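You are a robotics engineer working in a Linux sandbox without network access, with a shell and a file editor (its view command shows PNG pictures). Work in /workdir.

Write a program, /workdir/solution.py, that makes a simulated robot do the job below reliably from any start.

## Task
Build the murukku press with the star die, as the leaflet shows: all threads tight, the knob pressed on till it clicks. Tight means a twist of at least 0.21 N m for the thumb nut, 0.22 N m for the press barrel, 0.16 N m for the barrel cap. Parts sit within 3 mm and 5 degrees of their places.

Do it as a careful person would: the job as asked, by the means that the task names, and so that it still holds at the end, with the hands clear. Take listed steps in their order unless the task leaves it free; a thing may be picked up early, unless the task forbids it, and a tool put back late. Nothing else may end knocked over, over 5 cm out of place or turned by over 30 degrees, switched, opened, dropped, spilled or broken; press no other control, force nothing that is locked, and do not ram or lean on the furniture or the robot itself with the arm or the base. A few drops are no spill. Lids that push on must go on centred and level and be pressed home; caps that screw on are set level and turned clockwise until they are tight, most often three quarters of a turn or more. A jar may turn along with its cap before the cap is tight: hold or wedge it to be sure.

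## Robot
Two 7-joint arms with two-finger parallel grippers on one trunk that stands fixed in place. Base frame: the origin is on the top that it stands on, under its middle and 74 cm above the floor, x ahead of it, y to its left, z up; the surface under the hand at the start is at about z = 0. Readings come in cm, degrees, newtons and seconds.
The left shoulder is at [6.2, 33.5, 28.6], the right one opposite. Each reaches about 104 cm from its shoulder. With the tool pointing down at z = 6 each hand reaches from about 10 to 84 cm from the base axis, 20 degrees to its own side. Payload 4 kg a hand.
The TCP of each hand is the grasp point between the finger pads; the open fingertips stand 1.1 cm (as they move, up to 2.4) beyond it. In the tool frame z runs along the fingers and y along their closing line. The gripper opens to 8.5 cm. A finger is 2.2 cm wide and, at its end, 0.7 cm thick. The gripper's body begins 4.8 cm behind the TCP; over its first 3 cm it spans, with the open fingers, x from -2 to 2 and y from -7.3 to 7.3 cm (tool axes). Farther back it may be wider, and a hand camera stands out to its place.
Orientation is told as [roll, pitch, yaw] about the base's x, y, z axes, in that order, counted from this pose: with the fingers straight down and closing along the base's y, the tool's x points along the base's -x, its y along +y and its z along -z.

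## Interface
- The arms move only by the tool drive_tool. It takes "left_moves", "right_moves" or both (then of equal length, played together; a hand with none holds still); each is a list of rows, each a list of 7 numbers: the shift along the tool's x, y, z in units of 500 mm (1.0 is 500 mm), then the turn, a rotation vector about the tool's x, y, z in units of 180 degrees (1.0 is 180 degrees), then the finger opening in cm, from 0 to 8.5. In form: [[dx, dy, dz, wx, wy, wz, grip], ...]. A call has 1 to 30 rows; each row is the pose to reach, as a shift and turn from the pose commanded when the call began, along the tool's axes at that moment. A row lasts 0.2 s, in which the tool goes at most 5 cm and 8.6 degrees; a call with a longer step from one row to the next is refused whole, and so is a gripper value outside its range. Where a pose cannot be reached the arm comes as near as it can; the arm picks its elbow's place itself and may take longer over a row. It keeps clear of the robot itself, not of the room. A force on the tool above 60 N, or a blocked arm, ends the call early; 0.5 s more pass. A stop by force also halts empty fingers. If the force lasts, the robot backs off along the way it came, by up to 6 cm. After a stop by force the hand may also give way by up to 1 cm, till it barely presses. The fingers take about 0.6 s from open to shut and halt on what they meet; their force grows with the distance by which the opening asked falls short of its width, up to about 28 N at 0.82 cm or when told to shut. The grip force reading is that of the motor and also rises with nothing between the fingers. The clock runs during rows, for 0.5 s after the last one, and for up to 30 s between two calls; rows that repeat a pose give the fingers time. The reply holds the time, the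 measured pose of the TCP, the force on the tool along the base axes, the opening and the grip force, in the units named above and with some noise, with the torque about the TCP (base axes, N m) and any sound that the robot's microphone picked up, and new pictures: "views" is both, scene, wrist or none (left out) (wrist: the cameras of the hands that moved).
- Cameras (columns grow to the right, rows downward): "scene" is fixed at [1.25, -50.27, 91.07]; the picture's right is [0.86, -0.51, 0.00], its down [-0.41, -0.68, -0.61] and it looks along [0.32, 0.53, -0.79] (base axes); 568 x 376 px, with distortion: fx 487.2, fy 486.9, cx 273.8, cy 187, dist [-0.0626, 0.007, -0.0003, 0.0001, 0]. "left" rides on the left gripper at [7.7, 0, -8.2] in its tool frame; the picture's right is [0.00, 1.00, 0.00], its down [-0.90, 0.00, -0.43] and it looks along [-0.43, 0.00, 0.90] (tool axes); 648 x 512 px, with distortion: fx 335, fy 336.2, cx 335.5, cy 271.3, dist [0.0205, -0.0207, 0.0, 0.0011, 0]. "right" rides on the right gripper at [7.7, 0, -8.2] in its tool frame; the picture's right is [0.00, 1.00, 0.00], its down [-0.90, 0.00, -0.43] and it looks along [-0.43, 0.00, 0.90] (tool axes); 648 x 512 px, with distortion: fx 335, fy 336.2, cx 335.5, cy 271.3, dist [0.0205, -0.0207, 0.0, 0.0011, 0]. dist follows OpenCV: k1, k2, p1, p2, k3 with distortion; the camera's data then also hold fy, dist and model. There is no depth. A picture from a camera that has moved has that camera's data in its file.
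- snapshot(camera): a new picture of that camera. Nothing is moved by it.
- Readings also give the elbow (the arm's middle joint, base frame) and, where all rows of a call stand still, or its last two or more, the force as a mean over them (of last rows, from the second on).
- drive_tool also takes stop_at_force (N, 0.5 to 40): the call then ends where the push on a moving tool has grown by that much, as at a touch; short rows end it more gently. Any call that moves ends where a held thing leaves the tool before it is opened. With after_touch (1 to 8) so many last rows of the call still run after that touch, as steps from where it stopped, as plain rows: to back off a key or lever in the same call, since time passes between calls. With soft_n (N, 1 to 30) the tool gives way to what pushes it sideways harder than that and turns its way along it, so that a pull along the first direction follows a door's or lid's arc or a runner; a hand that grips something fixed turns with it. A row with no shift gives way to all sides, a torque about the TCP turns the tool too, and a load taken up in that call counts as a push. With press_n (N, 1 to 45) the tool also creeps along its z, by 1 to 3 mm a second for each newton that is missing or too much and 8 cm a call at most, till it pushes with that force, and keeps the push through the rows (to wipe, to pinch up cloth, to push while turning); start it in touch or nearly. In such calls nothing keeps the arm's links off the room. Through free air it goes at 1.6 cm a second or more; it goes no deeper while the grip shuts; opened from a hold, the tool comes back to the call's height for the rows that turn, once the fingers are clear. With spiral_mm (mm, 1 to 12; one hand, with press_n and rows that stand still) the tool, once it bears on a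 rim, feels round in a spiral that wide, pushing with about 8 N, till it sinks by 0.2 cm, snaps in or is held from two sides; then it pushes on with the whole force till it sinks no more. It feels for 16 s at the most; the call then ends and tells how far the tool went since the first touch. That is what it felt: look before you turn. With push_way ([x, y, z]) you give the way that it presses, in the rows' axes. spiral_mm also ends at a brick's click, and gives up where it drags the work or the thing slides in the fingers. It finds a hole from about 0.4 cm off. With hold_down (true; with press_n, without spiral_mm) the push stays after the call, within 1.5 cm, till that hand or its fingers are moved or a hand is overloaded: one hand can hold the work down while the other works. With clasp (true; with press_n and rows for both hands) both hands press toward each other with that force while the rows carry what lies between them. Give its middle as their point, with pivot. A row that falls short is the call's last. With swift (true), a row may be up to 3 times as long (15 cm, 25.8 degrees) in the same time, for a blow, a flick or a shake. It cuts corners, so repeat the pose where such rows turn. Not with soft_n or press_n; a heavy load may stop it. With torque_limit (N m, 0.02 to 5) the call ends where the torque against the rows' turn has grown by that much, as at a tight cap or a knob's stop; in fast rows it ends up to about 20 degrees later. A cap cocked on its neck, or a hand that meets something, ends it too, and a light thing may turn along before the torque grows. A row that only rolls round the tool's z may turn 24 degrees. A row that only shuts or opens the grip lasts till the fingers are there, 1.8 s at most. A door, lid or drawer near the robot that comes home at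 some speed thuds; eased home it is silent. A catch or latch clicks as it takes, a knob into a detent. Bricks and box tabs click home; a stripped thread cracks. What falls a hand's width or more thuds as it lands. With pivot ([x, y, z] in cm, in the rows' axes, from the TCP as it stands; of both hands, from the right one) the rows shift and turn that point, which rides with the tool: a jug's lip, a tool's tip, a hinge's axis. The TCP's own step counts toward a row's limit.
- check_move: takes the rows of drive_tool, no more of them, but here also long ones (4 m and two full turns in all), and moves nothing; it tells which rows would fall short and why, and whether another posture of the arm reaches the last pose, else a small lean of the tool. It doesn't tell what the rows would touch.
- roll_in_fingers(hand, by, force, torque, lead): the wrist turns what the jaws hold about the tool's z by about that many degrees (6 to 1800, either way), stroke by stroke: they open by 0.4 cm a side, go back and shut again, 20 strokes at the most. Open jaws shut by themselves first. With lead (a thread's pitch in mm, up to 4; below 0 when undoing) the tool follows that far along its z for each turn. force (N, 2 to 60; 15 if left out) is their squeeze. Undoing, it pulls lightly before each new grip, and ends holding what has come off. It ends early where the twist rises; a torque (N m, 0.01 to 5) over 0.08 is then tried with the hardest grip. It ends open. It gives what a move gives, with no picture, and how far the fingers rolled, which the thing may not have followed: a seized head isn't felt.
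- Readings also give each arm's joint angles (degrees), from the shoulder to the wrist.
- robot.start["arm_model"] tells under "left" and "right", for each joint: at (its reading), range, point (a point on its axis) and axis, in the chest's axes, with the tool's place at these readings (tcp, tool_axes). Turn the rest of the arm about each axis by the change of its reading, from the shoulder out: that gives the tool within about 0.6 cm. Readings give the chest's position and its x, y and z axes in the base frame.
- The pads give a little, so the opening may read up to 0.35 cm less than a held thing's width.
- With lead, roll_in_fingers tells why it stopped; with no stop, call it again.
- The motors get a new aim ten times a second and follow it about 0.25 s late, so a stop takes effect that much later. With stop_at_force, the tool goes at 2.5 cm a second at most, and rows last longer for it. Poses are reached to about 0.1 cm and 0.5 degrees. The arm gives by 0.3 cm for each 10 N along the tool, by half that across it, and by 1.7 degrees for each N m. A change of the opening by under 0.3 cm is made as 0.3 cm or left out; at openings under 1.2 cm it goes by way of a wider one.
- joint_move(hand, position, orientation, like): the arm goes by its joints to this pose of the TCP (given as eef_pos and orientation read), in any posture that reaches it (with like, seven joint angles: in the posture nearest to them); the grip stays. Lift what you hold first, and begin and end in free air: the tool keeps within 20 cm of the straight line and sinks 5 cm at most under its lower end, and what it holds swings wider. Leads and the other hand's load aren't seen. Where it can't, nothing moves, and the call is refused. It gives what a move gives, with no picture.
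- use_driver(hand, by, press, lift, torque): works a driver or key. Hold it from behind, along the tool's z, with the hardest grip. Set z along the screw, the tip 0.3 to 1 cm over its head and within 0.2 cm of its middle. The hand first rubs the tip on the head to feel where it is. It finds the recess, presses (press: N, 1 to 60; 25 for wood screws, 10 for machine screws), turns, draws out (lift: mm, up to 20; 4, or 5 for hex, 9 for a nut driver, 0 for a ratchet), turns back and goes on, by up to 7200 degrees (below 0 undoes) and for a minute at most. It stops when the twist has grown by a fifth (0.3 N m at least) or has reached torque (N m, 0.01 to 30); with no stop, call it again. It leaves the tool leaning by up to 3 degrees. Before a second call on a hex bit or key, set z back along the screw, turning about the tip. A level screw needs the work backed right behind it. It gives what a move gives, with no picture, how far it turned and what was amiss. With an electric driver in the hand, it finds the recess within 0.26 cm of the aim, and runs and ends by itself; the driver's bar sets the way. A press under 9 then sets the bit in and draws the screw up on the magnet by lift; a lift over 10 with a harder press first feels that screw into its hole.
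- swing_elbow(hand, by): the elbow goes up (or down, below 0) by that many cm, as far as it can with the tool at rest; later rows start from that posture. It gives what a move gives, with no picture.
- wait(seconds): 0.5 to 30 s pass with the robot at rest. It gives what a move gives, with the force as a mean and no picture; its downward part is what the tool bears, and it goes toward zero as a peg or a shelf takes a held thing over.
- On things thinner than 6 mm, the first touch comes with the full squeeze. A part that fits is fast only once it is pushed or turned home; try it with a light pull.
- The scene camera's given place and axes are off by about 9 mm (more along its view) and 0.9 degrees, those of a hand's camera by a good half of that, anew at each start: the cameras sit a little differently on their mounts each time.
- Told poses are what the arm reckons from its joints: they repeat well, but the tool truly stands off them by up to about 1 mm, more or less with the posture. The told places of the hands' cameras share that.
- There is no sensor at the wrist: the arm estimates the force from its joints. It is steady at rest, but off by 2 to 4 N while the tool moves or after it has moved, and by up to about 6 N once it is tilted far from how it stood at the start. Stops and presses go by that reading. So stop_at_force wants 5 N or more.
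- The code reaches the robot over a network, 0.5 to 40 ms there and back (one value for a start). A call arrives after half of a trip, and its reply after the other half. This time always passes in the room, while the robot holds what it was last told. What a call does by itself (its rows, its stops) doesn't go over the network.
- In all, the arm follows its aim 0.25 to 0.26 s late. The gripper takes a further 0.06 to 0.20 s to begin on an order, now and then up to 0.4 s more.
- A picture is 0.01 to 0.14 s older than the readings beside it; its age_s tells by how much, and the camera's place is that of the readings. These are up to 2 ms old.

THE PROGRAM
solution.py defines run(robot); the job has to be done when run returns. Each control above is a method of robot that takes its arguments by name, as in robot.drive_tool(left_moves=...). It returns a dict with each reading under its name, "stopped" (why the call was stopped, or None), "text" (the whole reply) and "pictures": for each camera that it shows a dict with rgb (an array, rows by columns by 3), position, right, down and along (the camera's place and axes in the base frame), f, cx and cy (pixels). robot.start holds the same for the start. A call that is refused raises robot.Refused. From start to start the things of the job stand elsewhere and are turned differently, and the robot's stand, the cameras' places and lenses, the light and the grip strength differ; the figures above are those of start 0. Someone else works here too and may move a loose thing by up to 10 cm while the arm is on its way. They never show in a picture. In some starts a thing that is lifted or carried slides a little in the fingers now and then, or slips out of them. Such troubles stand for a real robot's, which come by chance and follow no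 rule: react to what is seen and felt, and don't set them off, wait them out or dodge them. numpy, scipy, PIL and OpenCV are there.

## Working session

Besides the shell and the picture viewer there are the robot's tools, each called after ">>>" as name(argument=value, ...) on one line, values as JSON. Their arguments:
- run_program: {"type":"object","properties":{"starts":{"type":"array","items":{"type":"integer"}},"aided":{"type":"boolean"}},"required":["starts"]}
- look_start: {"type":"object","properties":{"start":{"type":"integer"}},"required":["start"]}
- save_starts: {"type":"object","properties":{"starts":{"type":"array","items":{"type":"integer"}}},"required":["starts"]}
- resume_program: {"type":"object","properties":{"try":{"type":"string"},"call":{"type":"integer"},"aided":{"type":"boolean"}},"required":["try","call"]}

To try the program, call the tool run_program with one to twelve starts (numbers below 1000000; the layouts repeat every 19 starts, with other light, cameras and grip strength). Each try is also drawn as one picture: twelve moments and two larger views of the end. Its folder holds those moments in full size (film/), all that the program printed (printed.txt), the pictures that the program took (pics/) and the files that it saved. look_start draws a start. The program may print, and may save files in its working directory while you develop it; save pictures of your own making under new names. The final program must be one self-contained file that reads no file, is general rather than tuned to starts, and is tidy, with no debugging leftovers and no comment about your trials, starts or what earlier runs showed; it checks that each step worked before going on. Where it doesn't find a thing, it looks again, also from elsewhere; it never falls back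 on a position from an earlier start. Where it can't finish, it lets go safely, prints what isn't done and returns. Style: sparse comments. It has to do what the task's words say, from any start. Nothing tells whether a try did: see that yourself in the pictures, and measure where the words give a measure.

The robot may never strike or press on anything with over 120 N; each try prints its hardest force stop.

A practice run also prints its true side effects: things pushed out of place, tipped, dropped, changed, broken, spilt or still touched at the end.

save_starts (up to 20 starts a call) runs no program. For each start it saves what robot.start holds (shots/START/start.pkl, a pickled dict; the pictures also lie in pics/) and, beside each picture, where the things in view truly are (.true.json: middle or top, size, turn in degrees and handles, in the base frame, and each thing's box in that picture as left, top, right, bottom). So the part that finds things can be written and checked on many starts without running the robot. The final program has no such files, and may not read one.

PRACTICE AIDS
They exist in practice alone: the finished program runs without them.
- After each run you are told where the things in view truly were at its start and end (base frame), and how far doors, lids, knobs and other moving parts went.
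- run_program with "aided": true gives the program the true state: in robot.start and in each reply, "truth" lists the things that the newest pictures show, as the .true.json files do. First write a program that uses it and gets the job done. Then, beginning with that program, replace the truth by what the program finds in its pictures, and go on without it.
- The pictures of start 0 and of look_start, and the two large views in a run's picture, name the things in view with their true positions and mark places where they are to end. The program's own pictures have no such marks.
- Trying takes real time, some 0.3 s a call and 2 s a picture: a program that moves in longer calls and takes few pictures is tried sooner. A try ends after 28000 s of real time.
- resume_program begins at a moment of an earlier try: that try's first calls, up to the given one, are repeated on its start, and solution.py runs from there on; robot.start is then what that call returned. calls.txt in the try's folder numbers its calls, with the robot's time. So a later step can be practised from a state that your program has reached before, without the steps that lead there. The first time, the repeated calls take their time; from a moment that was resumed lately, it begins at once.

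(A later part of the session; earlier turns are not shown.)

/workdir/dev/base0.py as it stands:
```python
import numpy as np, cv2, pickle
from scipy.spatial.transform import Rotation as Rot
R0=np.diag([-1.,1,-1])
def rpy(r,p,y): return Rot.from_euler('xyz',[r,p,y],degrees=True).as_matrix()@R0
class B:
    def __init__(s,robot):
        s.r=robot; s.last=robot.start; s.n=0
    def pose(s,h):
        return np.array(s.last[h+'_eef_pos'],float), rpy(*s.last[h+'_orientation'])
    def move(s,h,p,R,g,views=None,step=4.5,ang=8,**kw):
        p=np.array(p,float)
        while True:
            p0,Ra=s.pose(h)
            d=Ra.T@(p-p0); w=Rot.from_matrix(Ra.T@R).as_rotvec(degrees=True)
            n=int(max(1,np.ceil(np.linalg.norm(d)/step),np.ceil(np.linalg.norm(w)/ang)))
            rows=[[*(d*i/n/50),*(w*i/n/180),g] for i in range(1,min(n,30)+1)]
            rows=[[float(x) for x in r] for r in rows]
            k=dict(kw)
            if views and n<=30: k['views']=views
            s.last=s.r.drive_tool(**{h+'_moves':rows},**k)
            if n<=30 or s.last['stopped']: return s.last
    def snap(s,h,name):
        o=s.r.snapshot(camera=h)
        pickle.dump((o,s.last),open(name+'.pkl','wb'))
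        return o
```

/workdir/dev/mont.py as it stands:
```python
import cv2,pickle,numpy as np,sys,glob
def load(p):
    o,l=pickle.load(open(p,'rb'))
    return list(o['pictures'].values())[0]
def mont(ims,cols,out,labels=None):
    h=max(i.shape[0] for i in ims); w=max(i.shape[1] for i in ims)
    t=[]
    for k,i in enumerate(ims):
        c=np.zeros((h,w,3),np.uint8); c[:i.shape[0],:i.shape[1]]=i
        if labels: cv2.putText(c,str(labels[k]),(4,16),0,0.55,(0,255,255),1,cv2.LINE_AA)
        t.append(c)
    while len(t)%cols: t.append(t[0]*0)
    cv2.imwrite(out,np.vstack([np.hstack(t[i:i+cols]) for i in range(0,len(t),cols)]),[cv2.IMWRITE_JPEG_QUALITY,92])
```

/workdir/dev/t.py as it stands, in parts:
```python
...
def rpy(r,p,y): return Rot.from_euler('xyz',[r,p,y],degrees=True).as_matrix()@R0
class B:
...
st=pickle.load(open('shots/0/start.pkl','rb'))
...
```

```bash
cd /workdir; cut -c1-330 runs/004_start0/printed.txt | head -62
```

```text
jm left [-61.03  -2.47   0.   106.62  -0.01  75.86   1.04] [-59.8, -2.4, 1.4, 106.6, -0.1, 75.9, 1.1] dt 7.9 5.2 [ 0.02  0.02 -0.03] []
jm right [  41.11   29.51    0.    101.1    -0.01   49.38 -131.1 ] [41.6, 29.5, 0.9, 101.0, -0.8, 49.6, -130.2] dt 14.0 9.8 [ 0.04 -0.02  0.02] []
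   [ 0.04 -0.02  0.02  0.1   0.2   0.1   0.7  -0.6  -0.9 ]
   [ 0.03 -0.03  0.02  0.1   0.2   0.1   0.7  -0.6  -0.9 ]
  corr [-0.05  0.04  0.02 -0.2  -0.3   0.1   0.6  -0.8  -1.  ]
  corr [ 0.02  0.01 -0.08  0.1   0.2  -0.4   0.3   0.6   0.5 ]
  corr [ 0.01 -0.01  0.04  0.1   0.1   0.1   0.4  -0.1   1.6 ]
   [ 0.   -0.01  0.04  0.1   0.2   0.1   0.3  -0.1   1.6 ]
jm right [ 33.13  26.85   0.   106.02  -0.01  47.13 -78.13] [33.2, 26.8, 0.2, 106.1, -0.2, 47.1, -78.0] dt 3.4 2.3 [-0.06  0.01  0.02] []
   [-0.06  0.01  0.02  0.07  0.07 -0.1  -0.1   1.5   0.4 ]
   [-0.07  0.02  0.    0.07  0.07 -0.1  -0.2   1.5   0.4 ]
  corr [ 0.05 -0.04 -0.02  0.07  0.07 -0.1   0.1   1.8   0.7 ]
  corr [-0.04 -0.01  0.03 -0.07 -0.21  0.2  -0.6   1.1   0.4 ]
  corr [ 0.04  0.11 -0.05 -0.07 -0.21  0.2   0.7   1.1   0.8 ]
   [ 0.05  0.11 -0.04 -0.07 -0.21  0.2   0.8   1.    0.7 ]
jm right [ 42.47  22.23   0.   116.96  -0.01  40.8  -42.46] [42.3, 22.2, -0.5, 116.9, 0.7, 40.8, -43.6] dt 2.6 1.9 [-0.02  0.06  0.04] []
   [-0.02  0.06  0.04 -0.1  -0.2  -0.2   2.2   0.3  -0.5 ]
   [-0.01  0.05  0.03 -0.1  -0.2  -0.3   2.3   0.3  -0.5 ]
jm right [36.29 20.15  0.   99.06 -0.   60.78  8.71] [35.6, 20.1, -0.9, 99.1, 0.4, 60.6, 8.1] dt 3.4 2.4 [0.02 0.01 0.01] []
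   [ 0.02  0.01  0.01 -0.   -0.14 -0.2  -1.1   1.1  -0.5 ]
   [ 0.01 -0.    0.   -0.   -0.14 -0.2  -1.2   1.1  -0.6 ]
jm right [ 33.11  24.83   0.   109.67  -0.01  45.5   56.89] [31.5, 24.9, -2.0, 109.7, 1.2, 45.5, 55.8] dt 3.2 2.2 [ 0.03 -0.06 -0.02] []
   [ 0.03 -0.06 -0.02  0.    0.    0.   -0.1   0.1   0.7 ]
   [ 0.02 -0.02  0.01  0.    0.    0.    0.4   0.1   1.3 ]
jm right [ 34.89  26.05   0.   102.64  -0.01  51.31 145.11] [32.8, 26.1, -2.8, 102.7, 1.3, 51.3, 143.7] dt 5.2 3.6 [-0.05  0.02  0.  ] []
   [-0.05  0.02  0.    0.2   0.1  -0.2   1.2   1.1   1.4 ]
   [-0.05  0.02  0.01  0.2   0.1  -0.2   1.2   1.1   1.4 ]
jm right [ 33.    19.74   0.    80.24  -0.    80.01 -33.01] [33.0, 19.6, 0.0, 80.4, 0.0, 79.9, -32.8] dt 9.6 6.5 [-0.01  0.   -0.01] []
   [-0.01  0.   -0.01  0.1  -0.1   0.1  -0.1   0.9  -0.3 ]
   [-0.01  0.   -0.01  0.1  -0.1   0.2  -0.2   1.   -0.3 ]
jm right [  9.23  12.04   0.   124.45  -0.01  43.51  -9.23] [10.8, 11.9, 2.0, 124.6, -0.8, 43.4, -8.2] dt 2.8 1.9 [ 0.03 -0.01 -0.01] []
touch 8.5 8.51 [36.02, -27.98, 1.06] [0.7, 0.5, 1.5] [36.02, -27.99, 1.07] [0.7, 0.3, 1.3] stopped in row 23 (right hand): the force on the tool changed by as much as was asked; the commanded pose now lies on the row's line, as far along as the tool got ["right joints allow a turn about the tool's z of: [240.0, -260.0]", "stoppe
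touch 7 7.04 [36.02, -27.98, 1.57] [1.0, 0.4, 1.3] [36.02, -27.98, 1.58] [1.2, 0.4, 1.1] stopped in row 19 (right hand): the force on the tool changed by as much as was asked; the commanded pose now lies on the row's line, as far along as the tool got ["right joints allow a turn about the tool's z of: [240.0, -260.0]", "stopped 
touch 5.7 5.73 [36.04, -27.99, 1.92] [0.5, 0.3, 1.0] [36.05, -27.99, 1.92] [0.3, 0.2, 0.7] stopped in row 13 (right hand): the force on the tool changed by as much as was asked; the commanded pose now lies on the row's line, as far along as the tool got ["right joints allow a turn about the tool's z of: [240.0, -260.0]", "stoppe
touch 4.8 4.83 [36.05, -27.95, 2.1] [0.8, 1.1, 0.4] [36.05, -27.95, 2.1] [0.6, 1.1, 0.2] stopped in row 14 (right hand): the force on the tool changed by as much as was asked; the commanded pose now lies on the row's line, as far along as the tool got ["right joints allow a turn about the tool's z of: [240.0, -260.0]", "stopped 
touch 3 3.04 [35.97, -28.05, 2.35] [0.5, 1.0, 0.7] [35.97, -28.05, 2.35] [0.6, 1.0, 0.5] stopped in row 10 (right hand): the force on the tool changed by as much as was asked; the commanded pose now lies on the row's line, as far along as the tool got ["right joints allow a turn about the tool's z of: [240.0, -260.0]", "stopped 
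touch 1 1.03 [36.07, -28.0, 2.42] [0.0, 1.0, 1.7] [36.07, -28.0, 2.42] [-0.1, 1.1, 1.3] stopped in row 9 (right hand): the force on the tool changed by as much as was asked; the commanded pose now lies on the row's line, as far along as the tool got ["right joints allow a turn about the tool's z of: [240.0, -260.0]", "stopped in
touch 0 0.0 [36.06, -27.94, 2.37] [0.4, -0.1, 0.8] [36.06, -27.93, 2.37] [0.3, 0.0, 0.6] stopped in row 9 (right hand): the force on the tool changed by as much as was asked; the commanded pose now lies on the row's line, as far along as the tool got ["right joints allow a turn about the tool's z of: [240.0, -260.0]", "stopped i
jm right [-61.01  -2.51   0.   106.65  -0.    75.85   1.01] [-50.9, -2.9, 9.6, 106.9, 0.5, 75.9, 0.4] dt 3.8 3.1 [-0.01 -0.01  0.04] []
jm left [47.37 34.9   0.   90.82 -0.01 54.29 42.64] [46.2, 35.2, -1.9, 90.4, 1.4, 54.7, 41.6] dt 5.4 4.4 [ 0.04 -0.05 -0.02] []
   [ 0.04 -0.05 -0.02  0.2   0.1  -0.2   0.5   0.3  -1.3 ]
   [ 0.06 -0.02  0.    0.1   0.1  -0.1   0.6   0.4  -1.3 ]
  corr [-0.05  0.06  0.01  0.1   0.1  -0.1  -0.7   0.9  -0.4 ]
  corr [-0.05  0.02 -0.02 -0.1  -0.3   0.4  -0.2   0.5  -0.7 ]
  corr [ 0.03 -0.07  0.03  0.1   0.1  -0.1  -0.9  -0.4  -1.2 ]
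   [ 0.02 -0.07  0.03  0.1   0.1  -0.1  -0.8  -0.5  -1.3 ]
jm left [50.56 41.66  0.   77.4  -0.01 60.94 -5.55] [50.2, 41.7, -0.5, 77.4, 0.2, 60.9, -5.7] dt 3.3 2.3 [-0.03 -0.01 -0.02] []
   [-0.03 -0.01 -0.02 -0.14  0.14 -0.   -0.5   1.3  -1.3 ]
   [-0.03 -0.01  0.01 -0.14  0.14 -0.   -0.5   1.2  -1.3 ]
  corr [-0.03 -0.02  0.01  0.28 -0.14 -0.    0.8  -0.1  -0.6 ]
  corr [ 0.06  0.07 -0.05 -0.07  0.21  0.    0.4  -0.1  -0.7 ]
  corr [ 0.   -0.04  0.1  -0.14  0.14 -0.    0.    0.5  -0.9 ]
   [ 0.02 -0.03  0.09 -0.14  0.14 -0.    0.1   0.5  -0.9 ]
jm left [ 56.86  35.29   0.    92.32  -0.01  52.4  -56.85] [57.8, 35.2, 1.4, 92.5, -0.9, 52.2, -56.0] dt 3.4 2.5 [ 0.01 -0.01 -0.03] []
   [ 0.01 -0.01 -0.03 -0.1  -0.2  -0.2  -0.4  -1.   -2.1 ]
   [ 0.02 -0.   -0.04 -0.   -0.1  -0.2  -0.4  -1.   -2.1 ]
jm left [ 50.48  34.07   0.    75.83  -0.01  70.11 -95.47] [51.3, 34.0, 1.5, 76.0, -0.9, 69.9, -94.5] dt 2.7 1.9 [ 0.02  0.01 -0.01] []
   [ 0.02  0.01 -0.01 -0.07 -0.07 -0.2  -0.4  -0.6  -1.9 ]
   [-0.    0.01 -0.02 -0.07 -0.07 -0.3  -0.4  -0.5  -2.  ]
jm left [  52.57   41.46    0.     77.81   -0.01   60.73 -142.56] [53.6, 41.6, 1.6, 77.6, -1.1, 61.1, -141.6] dt 3.1 2.3 [-0.03 -0.01  0.  ] []
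   [-0.03 -0.01  0.    0.2   0.1  -0.2  -0.8  -0.1  -1.4 ]
   [-0.03  0.    0.04  0.2   0.1  -0.2  -0.7  -0.1  -1.6 ]
```

```bash
cd /workdir
python3 - <<'E'
import sys; sys.path.insert(0,'dev')
from mont import *
n=['hand0','hand1','hand2','hand3','gap4.8','gap0']
mont([(255*(load(f'runs/004_start0/{k}.pkl')['rgb'][::(-1 if k[0]=='h' else 1),::(-1 if k[0]=='h' else 1),::-1]/255.)**.6).astype(np.uint8) for k in n],3,'my/a.jpg',n)
E
cat dev/base0.py > dev/t.py; cat >> dev/t.py <<'E'
from scipy.optimize import least_squares
np.set_printoptions(precision=3,suppress=True,linewidth=200)
def proj(pic,Rc,t,P):
    X=(P-t)@Rc; x,y=X[:,0]/X[:,2],X[:,1]/X[:,2]; k1,k2,p1,p2,k3=pic['dist']; r=x*x+y*y; s=1+k1*r+k2*r*r
    return np.c_[(x*s+2*p1*x*y+p2*(r+2*x*x))*pic['f']+pic['cx'],(y*s+p1*(r+2*y*y)+2*p2*x*y)*pic['fy']+pic['cy']]
for h in ['right','left']:
    D=[]
    for i in range(7):
        o,l=pickle.load(open(f'runs/004_start0/cal_{h}{i}.pkl','rb')); pic=o['pictures'][h]
        Rc=np.c_[pic['right'],pic['down'],pic['along']]; t=pic['position']
        R=rpy(*l[h+'_orientation']); p=np.array(l[h+'_eef_pos'])
        print(R.T@(t-p),(R.T@Rc).ravel())
        im=pic['rgb'].astype(np.float32)+4
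        red=np.log(im[...,0]/im[...,1]); red=cv2.GaussianBlur(red,(0,0),1)
        m=(red>0.22).astype(np.uint8)
        cs,hi=cv2.findContours(m,cv2.RETR_CCOMP,cv2.CHAIN_APPROX_NONE); pts=[]
        for c,k in zip(cs,hi[0]):
            if k[3]>=0 and 30<cv2.contourArea(c)<600:
                (x,y),r=cv2.minEnclosingCircle(c); r=int(r+3); x,y=int(x),int(y)
                if min(x,y)<r: continue
                g=im[y-r:y+r+1,x-r:x+r+1,1]; lo=np.percentile(g,20); hh=np.median(g[r-2:r+3,r-2:r+3])
                w=np.clip(((g-lo)/(hh-lo)-.3)/.4,0,1); yy,xx=np.mgrid[:g.shape[0],:g.shape[1]]
                pts.append([x-r+(w*xx).sum()/w.sum(),y-r+(w*yy).sum()/w.sum()])
        D.append((pic,Rc,t,np.array(pts)))
    def model(v):
        a,b=v[10],v[11]; P=np.array([[a,b,0],[a,-b,0],[-a,b,0],[-a,-b,0]])
        return P@Rot.from_euler('z',v[9],degrees=True).as_matrix().T+v[6:9]
    def res(v):
        out=[]
        for pic,Rc,t,pts in D:
            uv=proj(pic,Rc@Rot.from_rotvec(v[3:6],degrees=True).as_matrix(),t+Rc@v[:3],model(v))
            for q in pts:
                d=uv-q; out+=list(d[np.argmin((d**2).sum(1))])
        return np.array(out)
    r=least_squares(res,[0,0,0,0,0,0,39,-8.5,1.3,90,8.8,3.8],loss='cauchy'); print(h,r.x,[len(d[3]) for d in D],np.median(np.abs(r.fun)),np.sort(np.abs(r.fun))[-4:])
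    print(np.sqrt(np.diag(np.linalg.inv(r.jac.T@r.jac)))*0.3)
E
python3 dev/t.py
```

```text
[ 7.766 -0.028 -8.274] [ 0.001 -0.903 -0.431  1.     0.001  0.     0.    -0.431  0.903]
[ 7.75   0.041 -8.303] [ 0.    -0.902 -0.431  1.    -0.     0.001 -0.001 -0.431  0.902]
[ 7.739  0.064 -8.263] [ 0.001 -0.902 -0.432  1.     0.     0.    -0.    -0.432  0.902]
[ 7.687  0.051 -8.297] [ 0.001 -0.903 -0.43   1.     0.002 -0.001  0.001 -0.43   0.903]
[ 7.61  0.04 -8.29] [ 0.    -0.903 -0.43   1.     0.    -0.001  0.001 -0.43   0.903]
[ 7.644 -0.088 -8.267] [ 0.001 -0.903 -0.43   1.     0.001  0.    -0.    -0.43   0.903]
[ 7.724  0.072 -8.277] [ 0.    -0.902 -0.432  1.     0.     0.    -0.    -0.432  0.902]/workdir/dev/t.py:47: RuntimeWarning: divide by zero encountered in divide
  w=np.clip(((g-lo)/(hh-lo)-.3)/.4,0,1); yy,xx=np.mgrid[:g.shape[0],:g.shape[1]]
/workdir/dev/t.py:47: RuntimeWarning: invalid value encountered in divide
  w=np.clip(((g-lo)/(hh-lo)-.3)/.4,0,1); yy,xx=np.mgrid[:g.shape[0],:g.shape[1]]
Traceback (most recent call last):
  File "/workdir/dev/t.py", line 60, in <module>
    r=least_squares(res,[0,0,0,0,0,0,39,-8.5,1.3,90,8.8,3.8],loss='cauchy'); print(h,r.x,[len(d[3]) for d in D],np.median(np.abs(r.fun)),np.sort(np.abs(r.fun))[-4:])
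ValueError: Residuals are not finite in the initial point.
```

View /workdir/my/a.jpg

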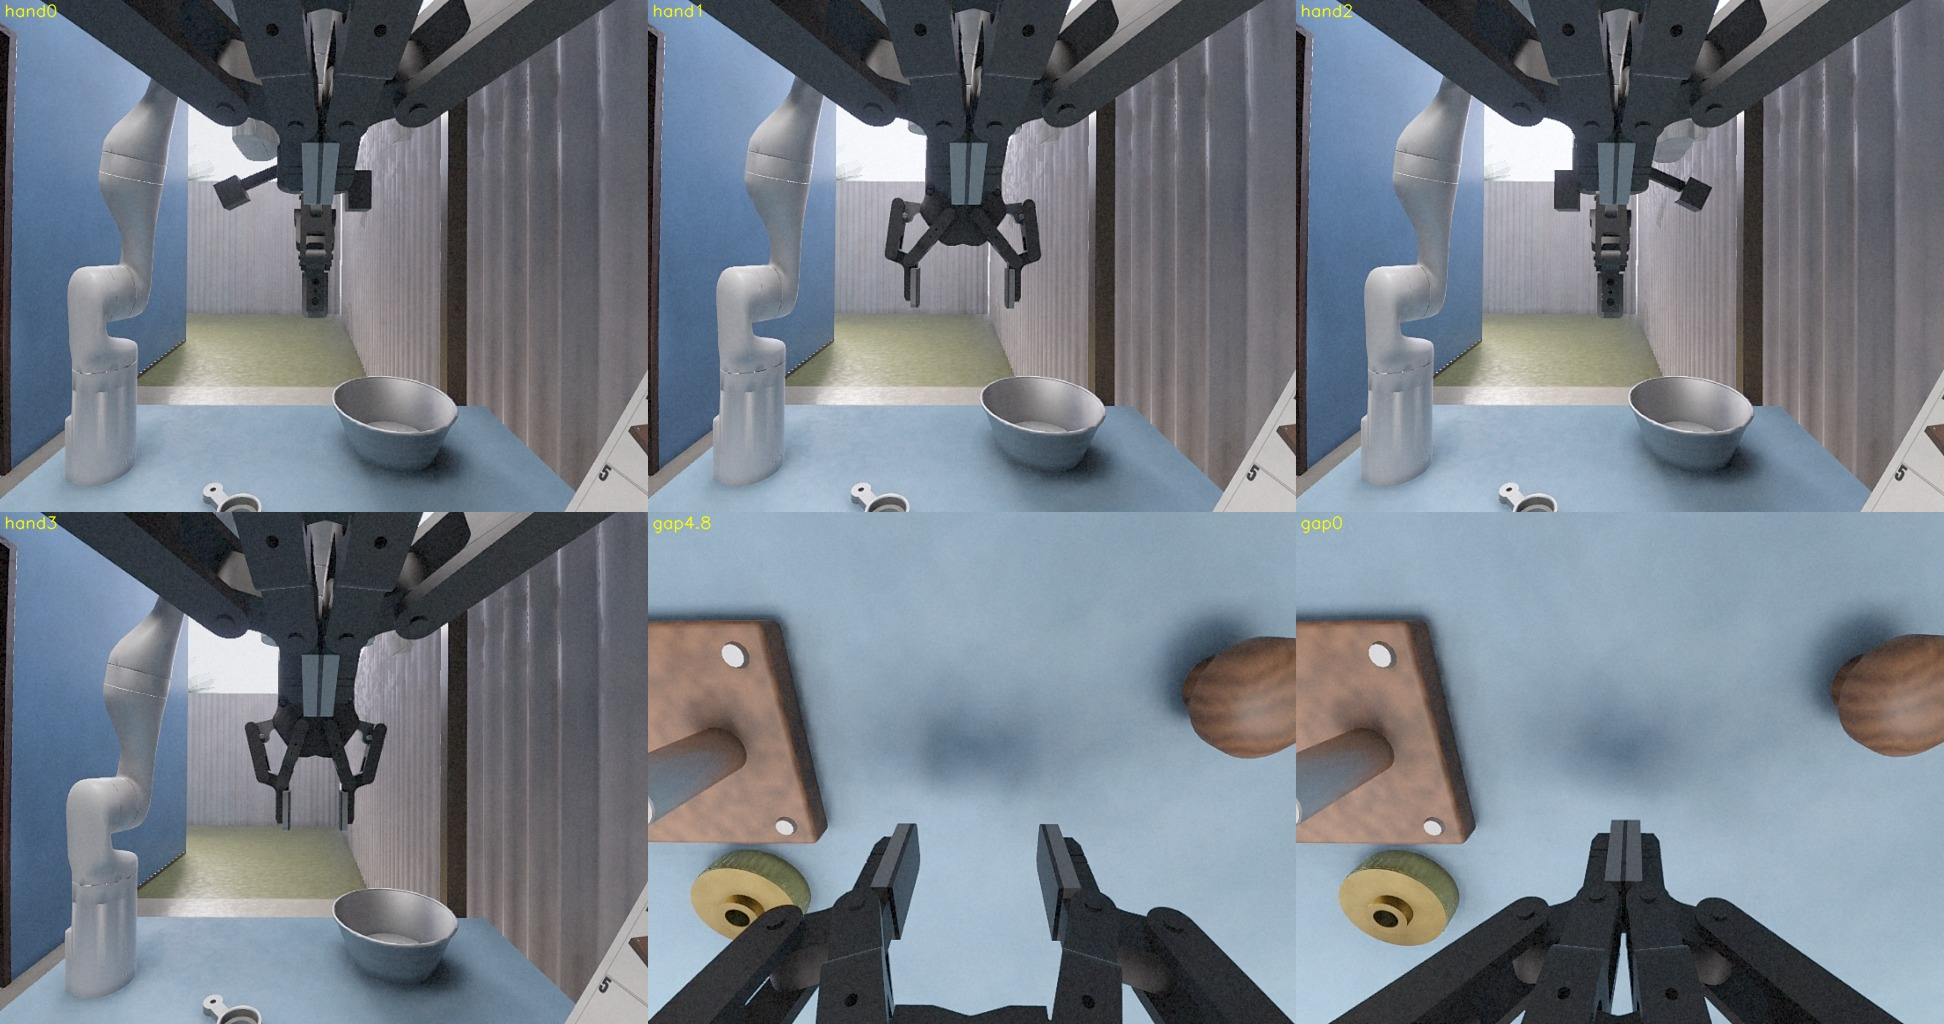

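```bash
cd /workdir; python3 - <<'E'
s=open('dev/t.py').read()
s=s.replace("                w=np.clip","                if hh<lo*1.15: continue\n                w=np.clip")
s=s.replace("        print(R.T@(t-p),(R.T@Rc).ravel())\n","        if mode==0: print(t-p-R@[7.7,0,-8.2],Rot.from_matrix((R@N).T@Rc).as_rotvec(degrees=True))\n        if mode>=1: t=p+R@[7.7,0,-8.2]\n        if mode==2: Rc=R@N\n")
s=s.replace("for h in ['right','left']:","a=np.radians(25.5);N=np.array([[0,-np.cos(a),-np.sin(a)],[1,0,0],[0,-np.sin(a),np.cos(a)]])\nfor h,mode in [(h,m) for h in ['right','left'] for m in (0,1,2)]:")
open('dev/t.py','w').write(s)
E
python3 dev/t.py
```

```text
[ 0.028 -0.066  0.074] [ 0.001  0.007 -0.03 ]
[ 0.007 -0.064  0.103] [-0.039  0.047  0.01 ]
[ 0.039 -0.064  0.063] [-0.086  0.027 -0.022]
[ 0.027 -0.046  0.097] [ 0.022 -0.038 -0.105]
[ 0.04 -0.09  0.09] [ 0.032 -0.05  -0.026]
[ 0.056 -0.088  0.067] [ 0.047  0.02  -0.03 ]
[ 0.024 -0.073  0.077] [-0.081  0.017 -0.017]
right [  0.267  -0.34   -0.113  -0.415  -0.198  -0.249  39.069 -10.078   0.963  90.071   8.804   3.799] [3, 3, 4, 7, 8, 8, 5] 0.3054392654751581 [181.654 186.217 229.891 244.106]
[0.026 1.153 2.432 0.058 0.057 0.112 0.005 0.006 2.694 0.109 0.014 0.007]
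right [  0.307  -0.293  -0.199  -0.391  -0.264  -0.403  39.034 -10.009   0.927  90.186   8.825   3.81 ] [3, 3, 4, 7, 8, 8, 5] 0.21887396033640982 [181.694 186.156 229.938 244.046]
[0.026 1.124 2.369 0.058 0.056 0.11  0.005 0.005 2.624 0.108 0.014 0.007]
right [  0.309   1.478  -3.915  -0.386  -0.277  -0.291  39.051 -10.014   5.062  90.055   8.817   3.808] [3, 3, 4, 7, 8, 8, 5] 0.3972168292880127 [182.043 186.288 229.868 244.178]
[0.026 0.962 2.034 0.067 0.057 0.106 0.006 0.005 2.251 0.104 0.013 0.007]
[ 0.009  0.064 -0.027] [-0.037  0.069 -0.034]
[-0.025  0.054 -0.05 ] [-0.072  0.015 -0.011]
[-0.026  0.037 -0.003] [ 0.003  0.042 -0.042]
[-0.013  0.024 -0.03 ] [-0.037 -0.018 -0.091]
[-0.021  0.039 -0.027] [ 0.049 -0.007 -0.059]
[ 0.019  0.038 -0.027] [ 0.042  0.105 -0.016]
[ 0.009  0.048 -0.007] [-0.078  0.017 -0.095]
left [ 0.195  0.739 -2.036 -0.31   0.     0.053 38.975 -9.948  3.477 90.221  8.806  3.801] [2, 8, 4, 8, 10, 8, 8] 2.0947707265104043 [197.603 211.977 240.838 247.392]
[0.025 0.751 1.583 0.056 0.057 0.087 0.005 0.005 1.739 0.084 0.014 0.007]
left [ 0.177 -0.616  0.924 -0.237  0.005  0.153 38.977 -9.985  0.246 90.135  8.801  3.799] [2, 8, 4, 8, 10, 8, 8] 2.1179564110293256 [197.549 212.156 240.822 247.376]
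[0.026 0.76  1.601 0.057 0.057 0.089 0.005 0.005 1.759 0.086 0.014 0.007]
left [  0.184  -0.312   0.157  -0.324  -0.004   0.284  38.991 -10.006   1.014  89.959   8.826   3.81 ] [2, 8, 4, 8, 10, 8, 8] 1.9123126430322657 [197.599 212.119 240.9   247.454]
[0.026 0.776 1.626 0.057 0.059 0.091 0.005 0.005 1.793 0.088 0.014 0.007]
```

```bash
cd /workdir
python3 - <<'E'
import sys; sys.path.insert(0,'dev')
from mont import *
L=[(s,'left' if s%2 else 'right') for s in range(1,19)]+[(2,'left'),(16,'left')]
mont([cv2.resize(cv2.imread(f'shots/{s}/pics/000_{h}.png')[:380],None,fx=.7,fy=.7,interpolation=cv2.INTER_AREA) for s,h in L],4,'my/a.jpg',L)
E
```

```text
(no output)
```

View /workdir/my/a.jpg

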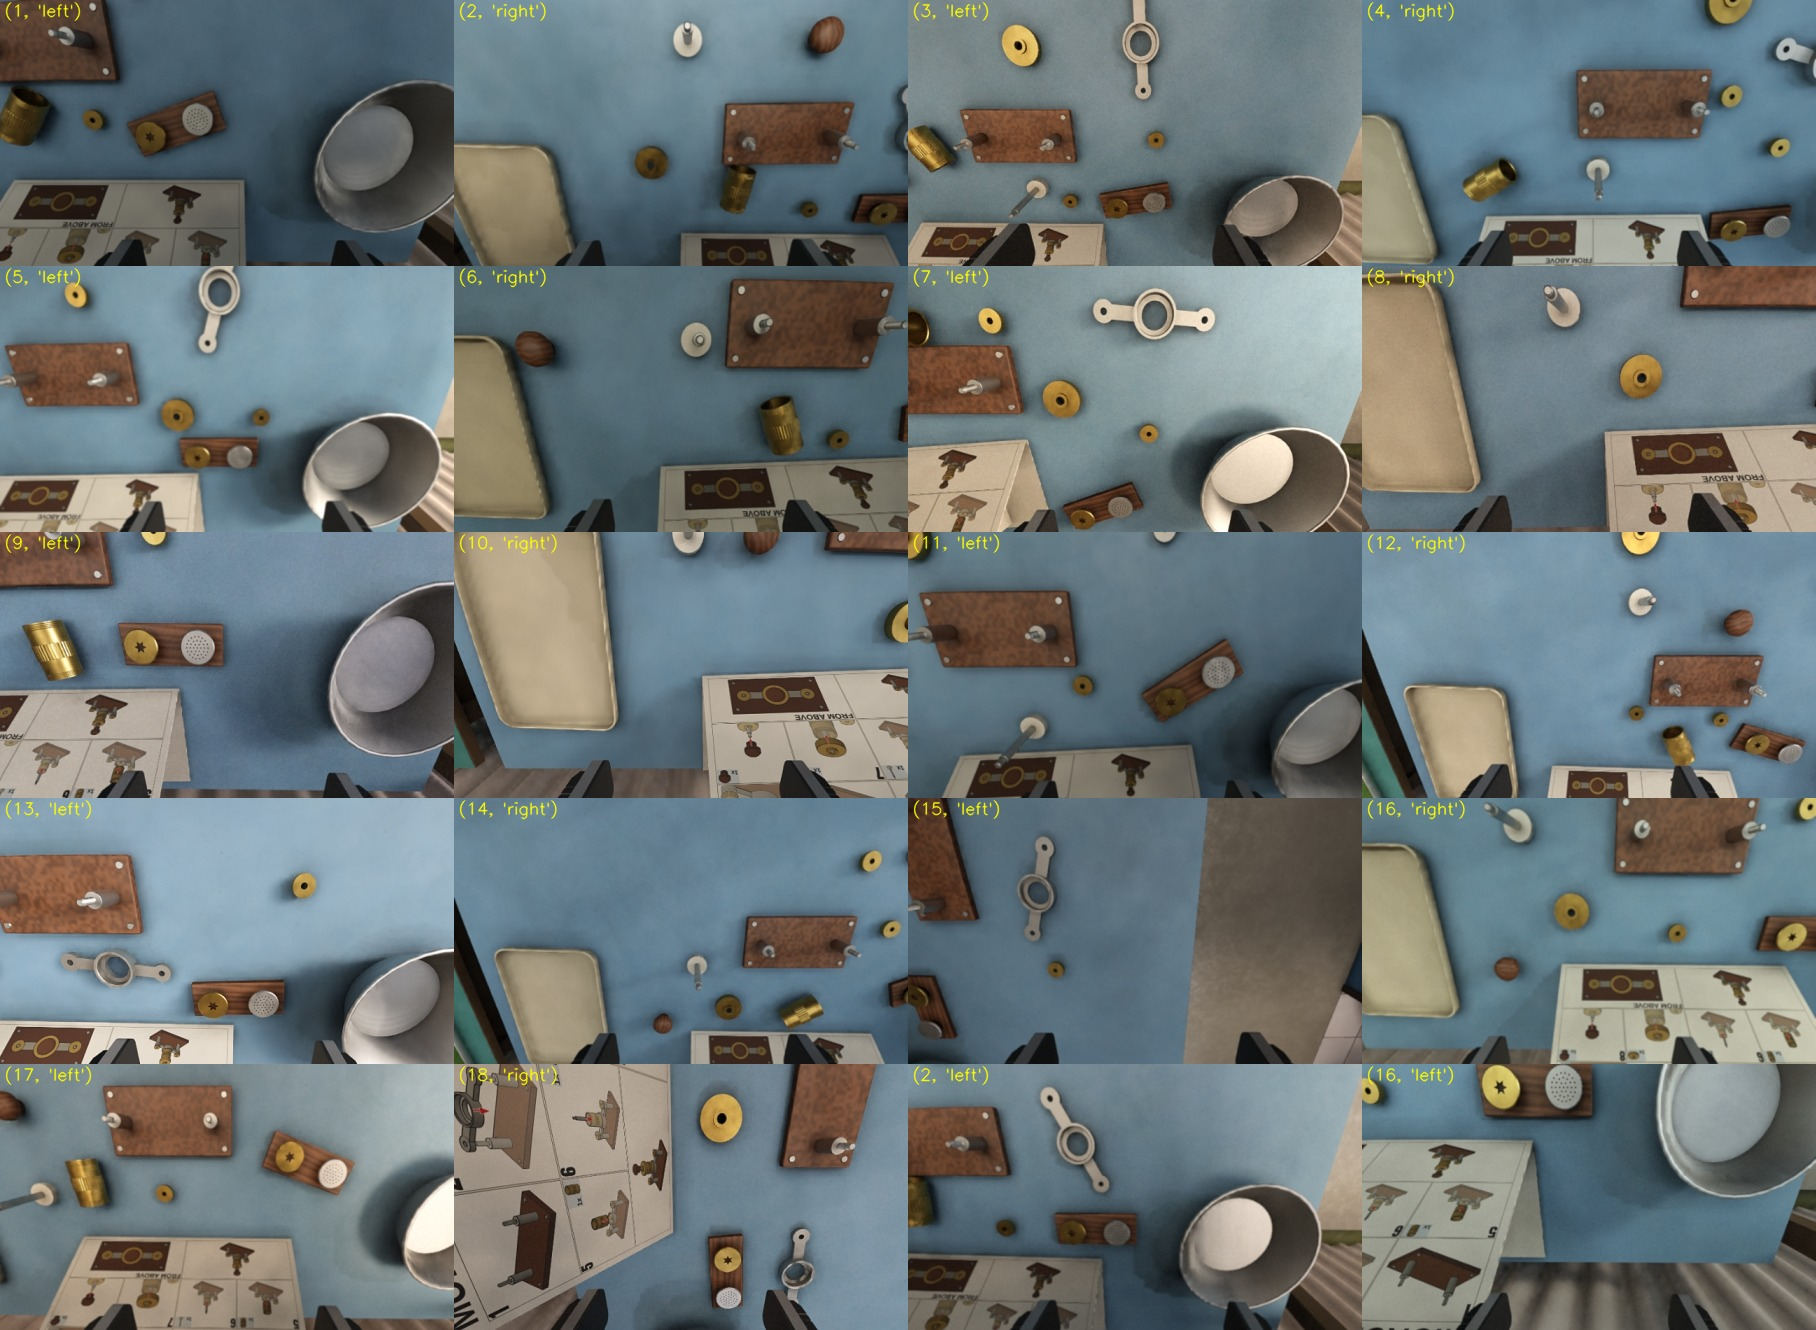

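```bash
cd /workdir; mkdir -p src; cat > src/a_base.py <<'E'
"""Assembles the murukku press. Lengths are in cm, angles in degrees."""
import itertools
import re

import cv2
import numpy as np
from scipy.optimize import least_squares
from scipy.spatial.transform import Rotation

X, Y, Z = np.eye(3)
HANDS = ('left', 'right')
DOWN = np.diag([-1.0, 1.0, -1.0])


class Trouble(Exception):
    """A step did not go as planned."""


# ---------------------------------------------------------------- geometry

def unit(v):
    v = np.asarray(v, float)
    return v / (np.linalg.norm(v, axis=-1, keepdims=True) + 1e-12)


def spin(axis, degrees):
    a = np.radians(np.asarray(degrees, float))[..., None, None]
    x, y, z = axis
    k = np.array([[0, -z, y], [z, 0, -x], [-y, x, 0]], float)
    return np.eye(3) + np.sin(a) * k + (1 - np.cos(a)) * (k @ k)


def turn(vector):
    return Rotation.from_rotvec(vector, degrees=True).as_matrix()


def turn_vector(matrix):
    return Rotation.from_matrix(matrix).as_rotvec(degrees=True)


def angle(a, b):
    return np.degrees(np.arccos(np.clip(unit(a) @ unit(b), -1, 1)))


def align(a, b):
    """The smallest rotation that takes direction a to direction b."""
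    return turn(unit(np.cross(a, b)) * angle(a, b))


def bearing(v):
    return np.degrees(np.arctan2(v[..., 1], v[..., 0]))


def wrap(degrees, period=360):
    return (degrees + period / 2) % period - period / 2


def apart(a, b):
    """Distance as seen from above."""
    return np.linalg.norm(np.asarray(a)[..., :2] - np.asarray(b)[..., :2], axis=-1)


class Pose:
    def __init__(self, p=(0, 0, 0), R=np.eye(3)):
        self.p, self.R = np.array(p, float), np.array(R, float)

    def __matmul__(self, other):
        return Pose(self(other.p), self.R @ other.R)

    def __call__(self, points):
        return np.asarray(points, float) @ self.R.T + self.p

    def __add__(self, shift):
        return Pose(self.p + shift, self.R)

    def local(self, points):
        return (points - self.p) @ self.R

    def inverse(self):
        return Pose(-self.p @ self.R, self.R.T)

    @property
    def axis(self):
        return self.R[:, 2]

    @property
    def tilt(self):
        return angle(self.axis, Z)


# ---------------------------------------------------------------- shapes

class Lathe:
    """A body of revolution about an upright axis; the (r, z) outline runs anticlockwise."""
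    CELL = 0.02

    def __init__(self, outline, x=0.0, y=0.0):
        self.outline, self.at = np.array(outline, float), np.array([x, y, 0.0])
        self.low = self.outline[:, 1].min() - 0.1
        cells = np.round((self.outline - [0, self.low]) / self.CELL).astype(np.int32)
        self.table = np.zeros(cells.max(0)[::-1] + 5, np.uint8)
        cv2.fillPoly(self.table, [cells], 1)

    def holds(self, points):
        r = np.hypot(points[..., 0] - self.at[0], points[..., 1] - self.at[1])
        rows, columns = self.table.shape
        i = np.clip((points[..., 2] - self.low) / self.CELL + 0.5, 0, rows - 1).astype(int)
        return self.table[i, np.minimum(r / self.CELL + 0.5, columns - 1).astype(int)] > 0

    def faces(self):
        ends = np.roll(self.outline, -1, 0)
        return self.outline, ends, unit((ends - self.outline)[:, ::-1] * [1, -1])

    def edges(self, eye):
        """Points, tangents and outward directions of the rims and of the outline seen from eye."""
        starts, ends, normals = self.faces()
        eye = eye - self.at
        for a, b, n, before in zip(starts, ends, normals, np.roll(normals, 1, 0)):
            if a[0] > 0 and before[0] * n[1] - before[1] * n[0] > 0:
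                out = spin(Z, np.linspace(0, 360, int(12 + 14 * a[0]), endpoint=False))[:, :, 0]
                m = unit(n + before)
                yield self.at + out * a[0] + Z * a[1], np.cross(Z, out), out * m[0] + Z * m[1]
            count = int(np.linalg.norm(b - a) / 0.33)
            if count and min(a[0], b[0]) > 0 and n[0] > 0.3:
                c = (a[0] - n[1] / n[0] * (eye[2] - a[1])) / (np.hypot(*eye[:2]) + 1e-9)
                if abs(c) < 1:
                    along = a + (b - a) * ((np.arange(count) + 0.5) / count)[:, None]
                    for side in (-1, 1):
                        out = spin(Z, bearing(eye) + side * np.degrees(np.arccos(c)))[:, 0]
                        plane = np.array([out, Z])
                        yield (self.at + along @ plane, np.tile(unit(b - a) @ plane, (count, 1)),
                               np.tile(n @ plane, (count, 1)))

    def skin(self, pitch):
        for a, b, n in zip(*self.faces()):
            count = int(np.linalg.norm(b - a) / pitch + 0.7)
            for r, z in a + (b - a) * ((np.arange(count) + 0.5) / max(count, 1))[:, None]:
                out = spin(Z, np.linspace(0, 360, int(6.3 * r / pitch), endpoint=False))[:, :, 0]
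                yield self.at + out * r + Z * z, out * n[0] + Z * n[1]


class Block:
    def __init__(self, length, width, low, high, x=0.0):
        self.at = np.array([x, 0, (low + high) / 2])
        self.half = np.array([length, width, high - low]) / 2

    def holds(self, points):
        return (np.abs(points - self.at) < self.half).all(-1)

    def edges(self, eye):
        for (along, across), side, level in itertools.product(((X, Y), (Y, X)), (-1, 1), (-1, 1)):
            count = int(self.half @ along * 4.1)
            corner = across * side + Z * level
            steps = np.linspace(-0.9, 0.9, count)[:, None]
            yield (self.at + (corner + along * steps) * self.half, np.tile(along, (count, 1)),
                   np.tile(unit(corner), (count, 1)))

    def skin(self, pitch):
        for k, side in itertools.product(range(3), (-1, 1)):
            counts = np.maximum(1, (2 * self.half / pitch).astype(int))
            axes = [[side] if i == k else (np.arange(n) + 0.5) / n * 2 - 1 for i, n in enumerate(counts)]
            grid = np.array(list(itertools.product(*axes)))
            yield self.at + grid * self.half, np.tile(np.eye(3)[k] * side, (len(grid), 1))


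E
cat > dev/meas.py <<'E'
exec(open('src/a_base.py').read())
import pickle,sys
sys.path.insert(0,'dev'); from mont import mont
np.set_printoptions(precision=3,suppress=True,linewidth=200)
class V:
    def __init__(s,f):
        o,l=pickle.load(open(f,'rb')); s.h=h=list(o['pictures'])[0]; s.pic=pic=o['pictures'][h]; s.name=f.split('/')[-1]
        s.Rc=np.c_[pic['right'],pic['down'],pic['along']]
        R=Rotation.from_euler('xyz',l[h+'_orientation'],degrees=True).as_matrix()@DOWN
        s.t=np.array(l[h+'_eef_pos'])+R@[7.7,0,-8.2]
        s.f=cv2.GaussianBlur(np.log(pic['rgb'].astype(np.float32)+40),(0,0),0.8)
    def cam(s,e): return Pose(s.t+s.Rc@e[:3],s.Rc@turn(e[3:]))
    def proj(s,e,P):
        pic=s.pic; Xc=s.cam(e).local(P); x,y=Xc[:,0]/Xc[:,2],Xc[:,1]/Xc[:,2]; k1,k2,p1,p2,k3=pic['dist']; r=np.minimum(x*x+y*y,2); q=1+k1*r+k2*r*r
        return np.c_[(x*q+2*p1*x*y+p2*(r+2*x*x))*pic['f']+pic['cx'],(y*q+p1*(r+2*y*y)+2*p2*x*y)*pic['fy']+pic['cy']]
def tube(ri,ro,a,b,x=0,y=0): return Lathe([(ri,a),(ro,a),(ro,b),(ri,b)],x,y)
M={}
M['stand']=(dict(x=39,y=-10,yaw=90,bh=1.2,sr=.45,sh=1.35,px=7,pr=1.0,ph=6.2,tr=.4,th=8.8),lambda d:[Block(20,10,0,d['bh'])]+[tube(0,d['sr'],1,d['sh'],a*8.8,b*3.8) for a in(-1,1) for b in(-1,1)]+[Lathe([(0,1),(d['pr'],1),(d['pr'],d['ph']),(d['tr'],d['ph']),(d['tr'],d['th']-.08),(d['tr']-.08,d['th']),(0,d['th'])],a*d['px']) for a in(-1,1)],
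  [f'runs/004_start0/cal_{h}{i}.pkl' for h in HANDS for i in range(7)]+[f'runs/003_start0/{a}_{b}.pkl' for a in('post','stand') for b in('obl','s1','s2')]+['runs/003_start0/cap_s2.pkl'])
fv=lambda n,k=('hi','top','obl','s1','s2'):[f'runs/003_start0/{n}_{b}.pkl' for b in k]
M['yoke']=(dict(x=30.5,y=21.7,yaw=-46,ro=2.9,h=2.1,ri=2.45,rc=2.6,lz=.4,lr=1.8,aw=1.8,ah=1.,er=1.4,eh=1.,hr=.46),lambda d:[Lathe([(d['lr'],0),(d['ro'],0),(d['ro'],d['h']),(d['rc'],d['h']),(d['ri'],d['h']-d['rc']+d['ri']),(d['ri'],d['lz']),(d['lr'],d['lz'])])]+[b for a in(-1,1) for b in(Block(3.6,d['aw'],0,d['ah'],a*4.4),tube(d['hr'],d['er'],0,d['eh'],a*7))],fv('yoke')+fv('nut',['obl','hi']))
M['nut']=(dict(x=43.5,y=16.9,r=1.5,h=1.6,hr=.4),lambda d:[tube(d['hr'],d['r'],0,d['h'])],fv('nut')+fv('die',['obl'])+fv('yoke',['top']))
M['die']=(dict(x=53.9,y=9.8,r=2.4,h=3.1,c=.1),lambda d:[Lathe([(0,2.6),(d['r']-d['c'],2.6),(d['r'],2.6+d['c']),(d['r'],d['h']-d['c']),(d['r']-d['c'],d['h']),(0,d['h'])])],fv('die'))
M['cap']=(dict(x=29.7,y=-15.1,r=2.85,h=1.5,br=1.05,bh=2.2,hr=.6),lambda d:[Lathe([(2.4,0),(d['r'],0),(d['r'],d['h']),(d['br'],d['h']),(d['br'],d['bh']),(d['hr'],d['bh']),(d['hr'],1),(2.4,1)])],fv('cap')+fv('post',['obl','s1']))
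M['plunger']=(dict(x=58.6,y=-43.1,r=2.,h=1.2,rr=.5,rh=11,tr=.35,th=12.2),lambda d:[Lathe([(0,0),(d['r'],0),(d['r'],d['h']),(d['rr'],d['h']),(d['rr'],d['rh']),(d['tr'],d['rh']),(d['tr'],d['th']-.12),(d['tr']-.12,d['th']),(0,d['th'])])],fv('plunger'))
M['knob']=(dict(x=41.5,y=-38.1,sr=1.3,z1=2.,r1=1.9,r2=2.1,z2=2.9,r3=1.3,z3=3.9),lambda d:[Lathe([(0,0),(d['sr'],0),(d['sr'],d['z1']),(d['r1'],d['z1']),(d['r2'],d['z2']),(d['r3'],d['z3']),(0,4)])],fv('knob')+fv('cap',['s2'])+fv('post',['s1']))
EYE={'right':np.array([.3,-.1,-.6,-.39,-.26,-.4]),'left':np.array([.18,-.15,-.1,-.24,0,.15])}
def run(name,cal=False):
    d,mk,fs=M[name]; keys=list(d); vs=[V(f) for f in fs]; x=np.array([d[k] for k in keys],float); n=len(x)
    x=np.r_[x,EYE['left'],EYE['right']]; x0=x.copy()
    def ev(x,vis=False):
        dd=dict(zip(keys,x)); bodies=mk(dd); P=Pose([dd['x'],dd['y'],0],spin(Z,dd.get('yaw',0))); out=[]
        for v in vs:
            e=x[n:n+6] if v.h=='left' else x[n+6:]; eye=P.local(v.cam(e).p)
            p,t,o=[np.vstack(a) for a in zip(*[k for b in bodies for k in b.edges(eye)])]
            uv=v.proj(e,P(p))
            if vis:
                ray=p[:,None]+o[:,None]*.04+unit(eye-p)[:,None]*np.geomspace(.03,12,70)[:,None]
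                ok=~np.any([b.holds(ray).any(1) for b in bodies],0)&(uv>8).all(1)&(uv[:,0]<640)&((uv[:,1]<320)|((uv[:,1]<470)&(abs(uv[:,0]-332)<100)))
                tt=unit(v.proj(e,P(p+t*.02))-uv); out.append((uv,tt[:,::-1]*[1,-1],ok))
            else: out.append(uv)
        return out
    for rad in [9,7,5,4,3,3,2,2,2]:
        base=ev(x,True); Js=[[] for v in vs]; free=len(x) if cal else n
        for k in range(free):
            for hh in (1e-4,-1e-4):
                u=ev(x+np.eye(len(x))[k]*hh)
                if all(a.shape==b[0].shape for a,b in zip(u,base)): break
            for j in range(len(vs)): Js[j].append(((u[j]-base[j][0])*base[j][1]).sum(1)/hh)
        A=[];B=[];W=[]
        for v,(uv,nn,ok),J in zip(vs,base,Js):
            s=np.arange(-rad-1,rad+1.01,.25); g=(uv[:,None]+nn[:,None]*s[:,None]).astype(np.float32)
            pr=cv2.remap(v.f,g[...,0],g[...,1],cv2.INTER_CUBIC); gr=np.linalg.norm(pr[:,8:]-pr[:,:-8],axis=2); s=s[4:-4]
            k=np.argmax(gr*np.exp(-(s/rad)**2/2)*np.pad((gr[:,1:-1]>=gr[:,2:])&(gr[:,1:-1]>=gr[:,:-2]),((0,0),(1,1))),1); st=gr[np.arange(len(k)),k]*(k>0)
            A.append(np.array(J).T[ok]);B.append(s[k][ok]);W.append(np.clip((st[ok]-.04)/.15,0,1))
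        A=np.vstack(A);B=np.concatenate(B);W=np.concatenate(W); dx=np.zeros(free)
        for it in range(8):
            w=W/(1+((B-A@dx)/(rad/3))**2); dx=np.linalg.solve((A.T*w)@A+np.eye(free)*30,(A.T*w)@B)
        x[:free]+=dx
    print(name,{k:round(float(a),3) for k,a in zip(keys,x)},x[n:] if cal else '',np.median(abs(B[W>.5])))
    if cal: EYE['left'],EYE['right']=x[n:n+6],x[n+6:]
    ims=[]
    for v,(uv,nn,ok) in zip(vs,ev(x,True)):
        if ok.sum()<5: continue
        c=(uv[ok].min(0)+uv[ok].max(0))/2; f=440/(np.ptp(uv[ok],axis=0).max()+10)
        im=cv2.warpAffine(v.pic['rgb'][...,::-1],np.c_[np.eye(2)*f,230-c*f],(460,460),flags=cv2.INTER_CUBIC)
        for q in (uv[ok]-c)*f+230: cv2.circle(im,tuple(np.round(q).astype(int).tolist()),1,(0,0,255),-1)
        ims.append(im)
    return ims
if __name__=='__main__':
    a=run('stand',True); ims=[a[-2],a[-5]]
    for k in list(M)[1:]:
        a=run(k); ims+=[a[3]]+([a[-2]] if k in('knob','yoke','plunger') else [])+([a[1]] if k=='yoke' else [])
    mont(ims,4,'my/a.jpg')
E
time python3 dev/meas.py
```

```text
stand {'x': 39.01, 'y': -9.998, 'yaw': 90.109, 'bh': 1.298, 'sr': 0.397, 'sh': 1.705, 'px': 7.01, 'pr': 0.986, 'ph': 6.029, 'tr': 0.384, 'th': 8.682} [ 0.15  -0.012 -0.436 -0.267  0.066  0.136  0.273  0.018 -0.893 -0.431 -0.239 -0.301] 0.5
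yoke {'x': 30.436, 'y': 21.742, 'yaw': -45.759, 'ro': 2.894, 'h': 2.056, 'ri': 2.554, 'rc': 2.553, 'lz': 0.841, 'lr': 1.778, 'aw': 1.842, 'ah': 0.98, 'er': 1.398, 'eh': 1.052, 'hr': 0.442}  0.5
nut {'x': 43.494, 'y': 16.863, 'r': 1.506, 'h': 1.51, 'hr': 0.416}  0.5
die {'x': 53.896, 'y': 9.751, 'r': 2.26, 'h': 3.06, 'c': 0.002}  0.5
cap {'x': 29.703, 'y': -15.077, 'r': 2.862, 'h': 1.478, 'br': 0.625, 'bh': 2.082, 'hr': 0.721}  0.25
plunger {'x': 58.619, 'y': -43.13, 'r': 1.978, 'h': 1.5, 'rr': 0.6, 'rh': 10.69, 'tr': 0.393, 'th': 12.119}  0.25
knob {'x': 41.456, 'y': -38.147, 'sr': 1.327, 'z1': 1.993, 'r1': 2.08, 'r2': 2.095, 'z2': 3.073, 'r3': 1.589, 'z3': 3.721}  0.25
real	0m23.535s
user	0m22.861s
sys	0m0.585s
```

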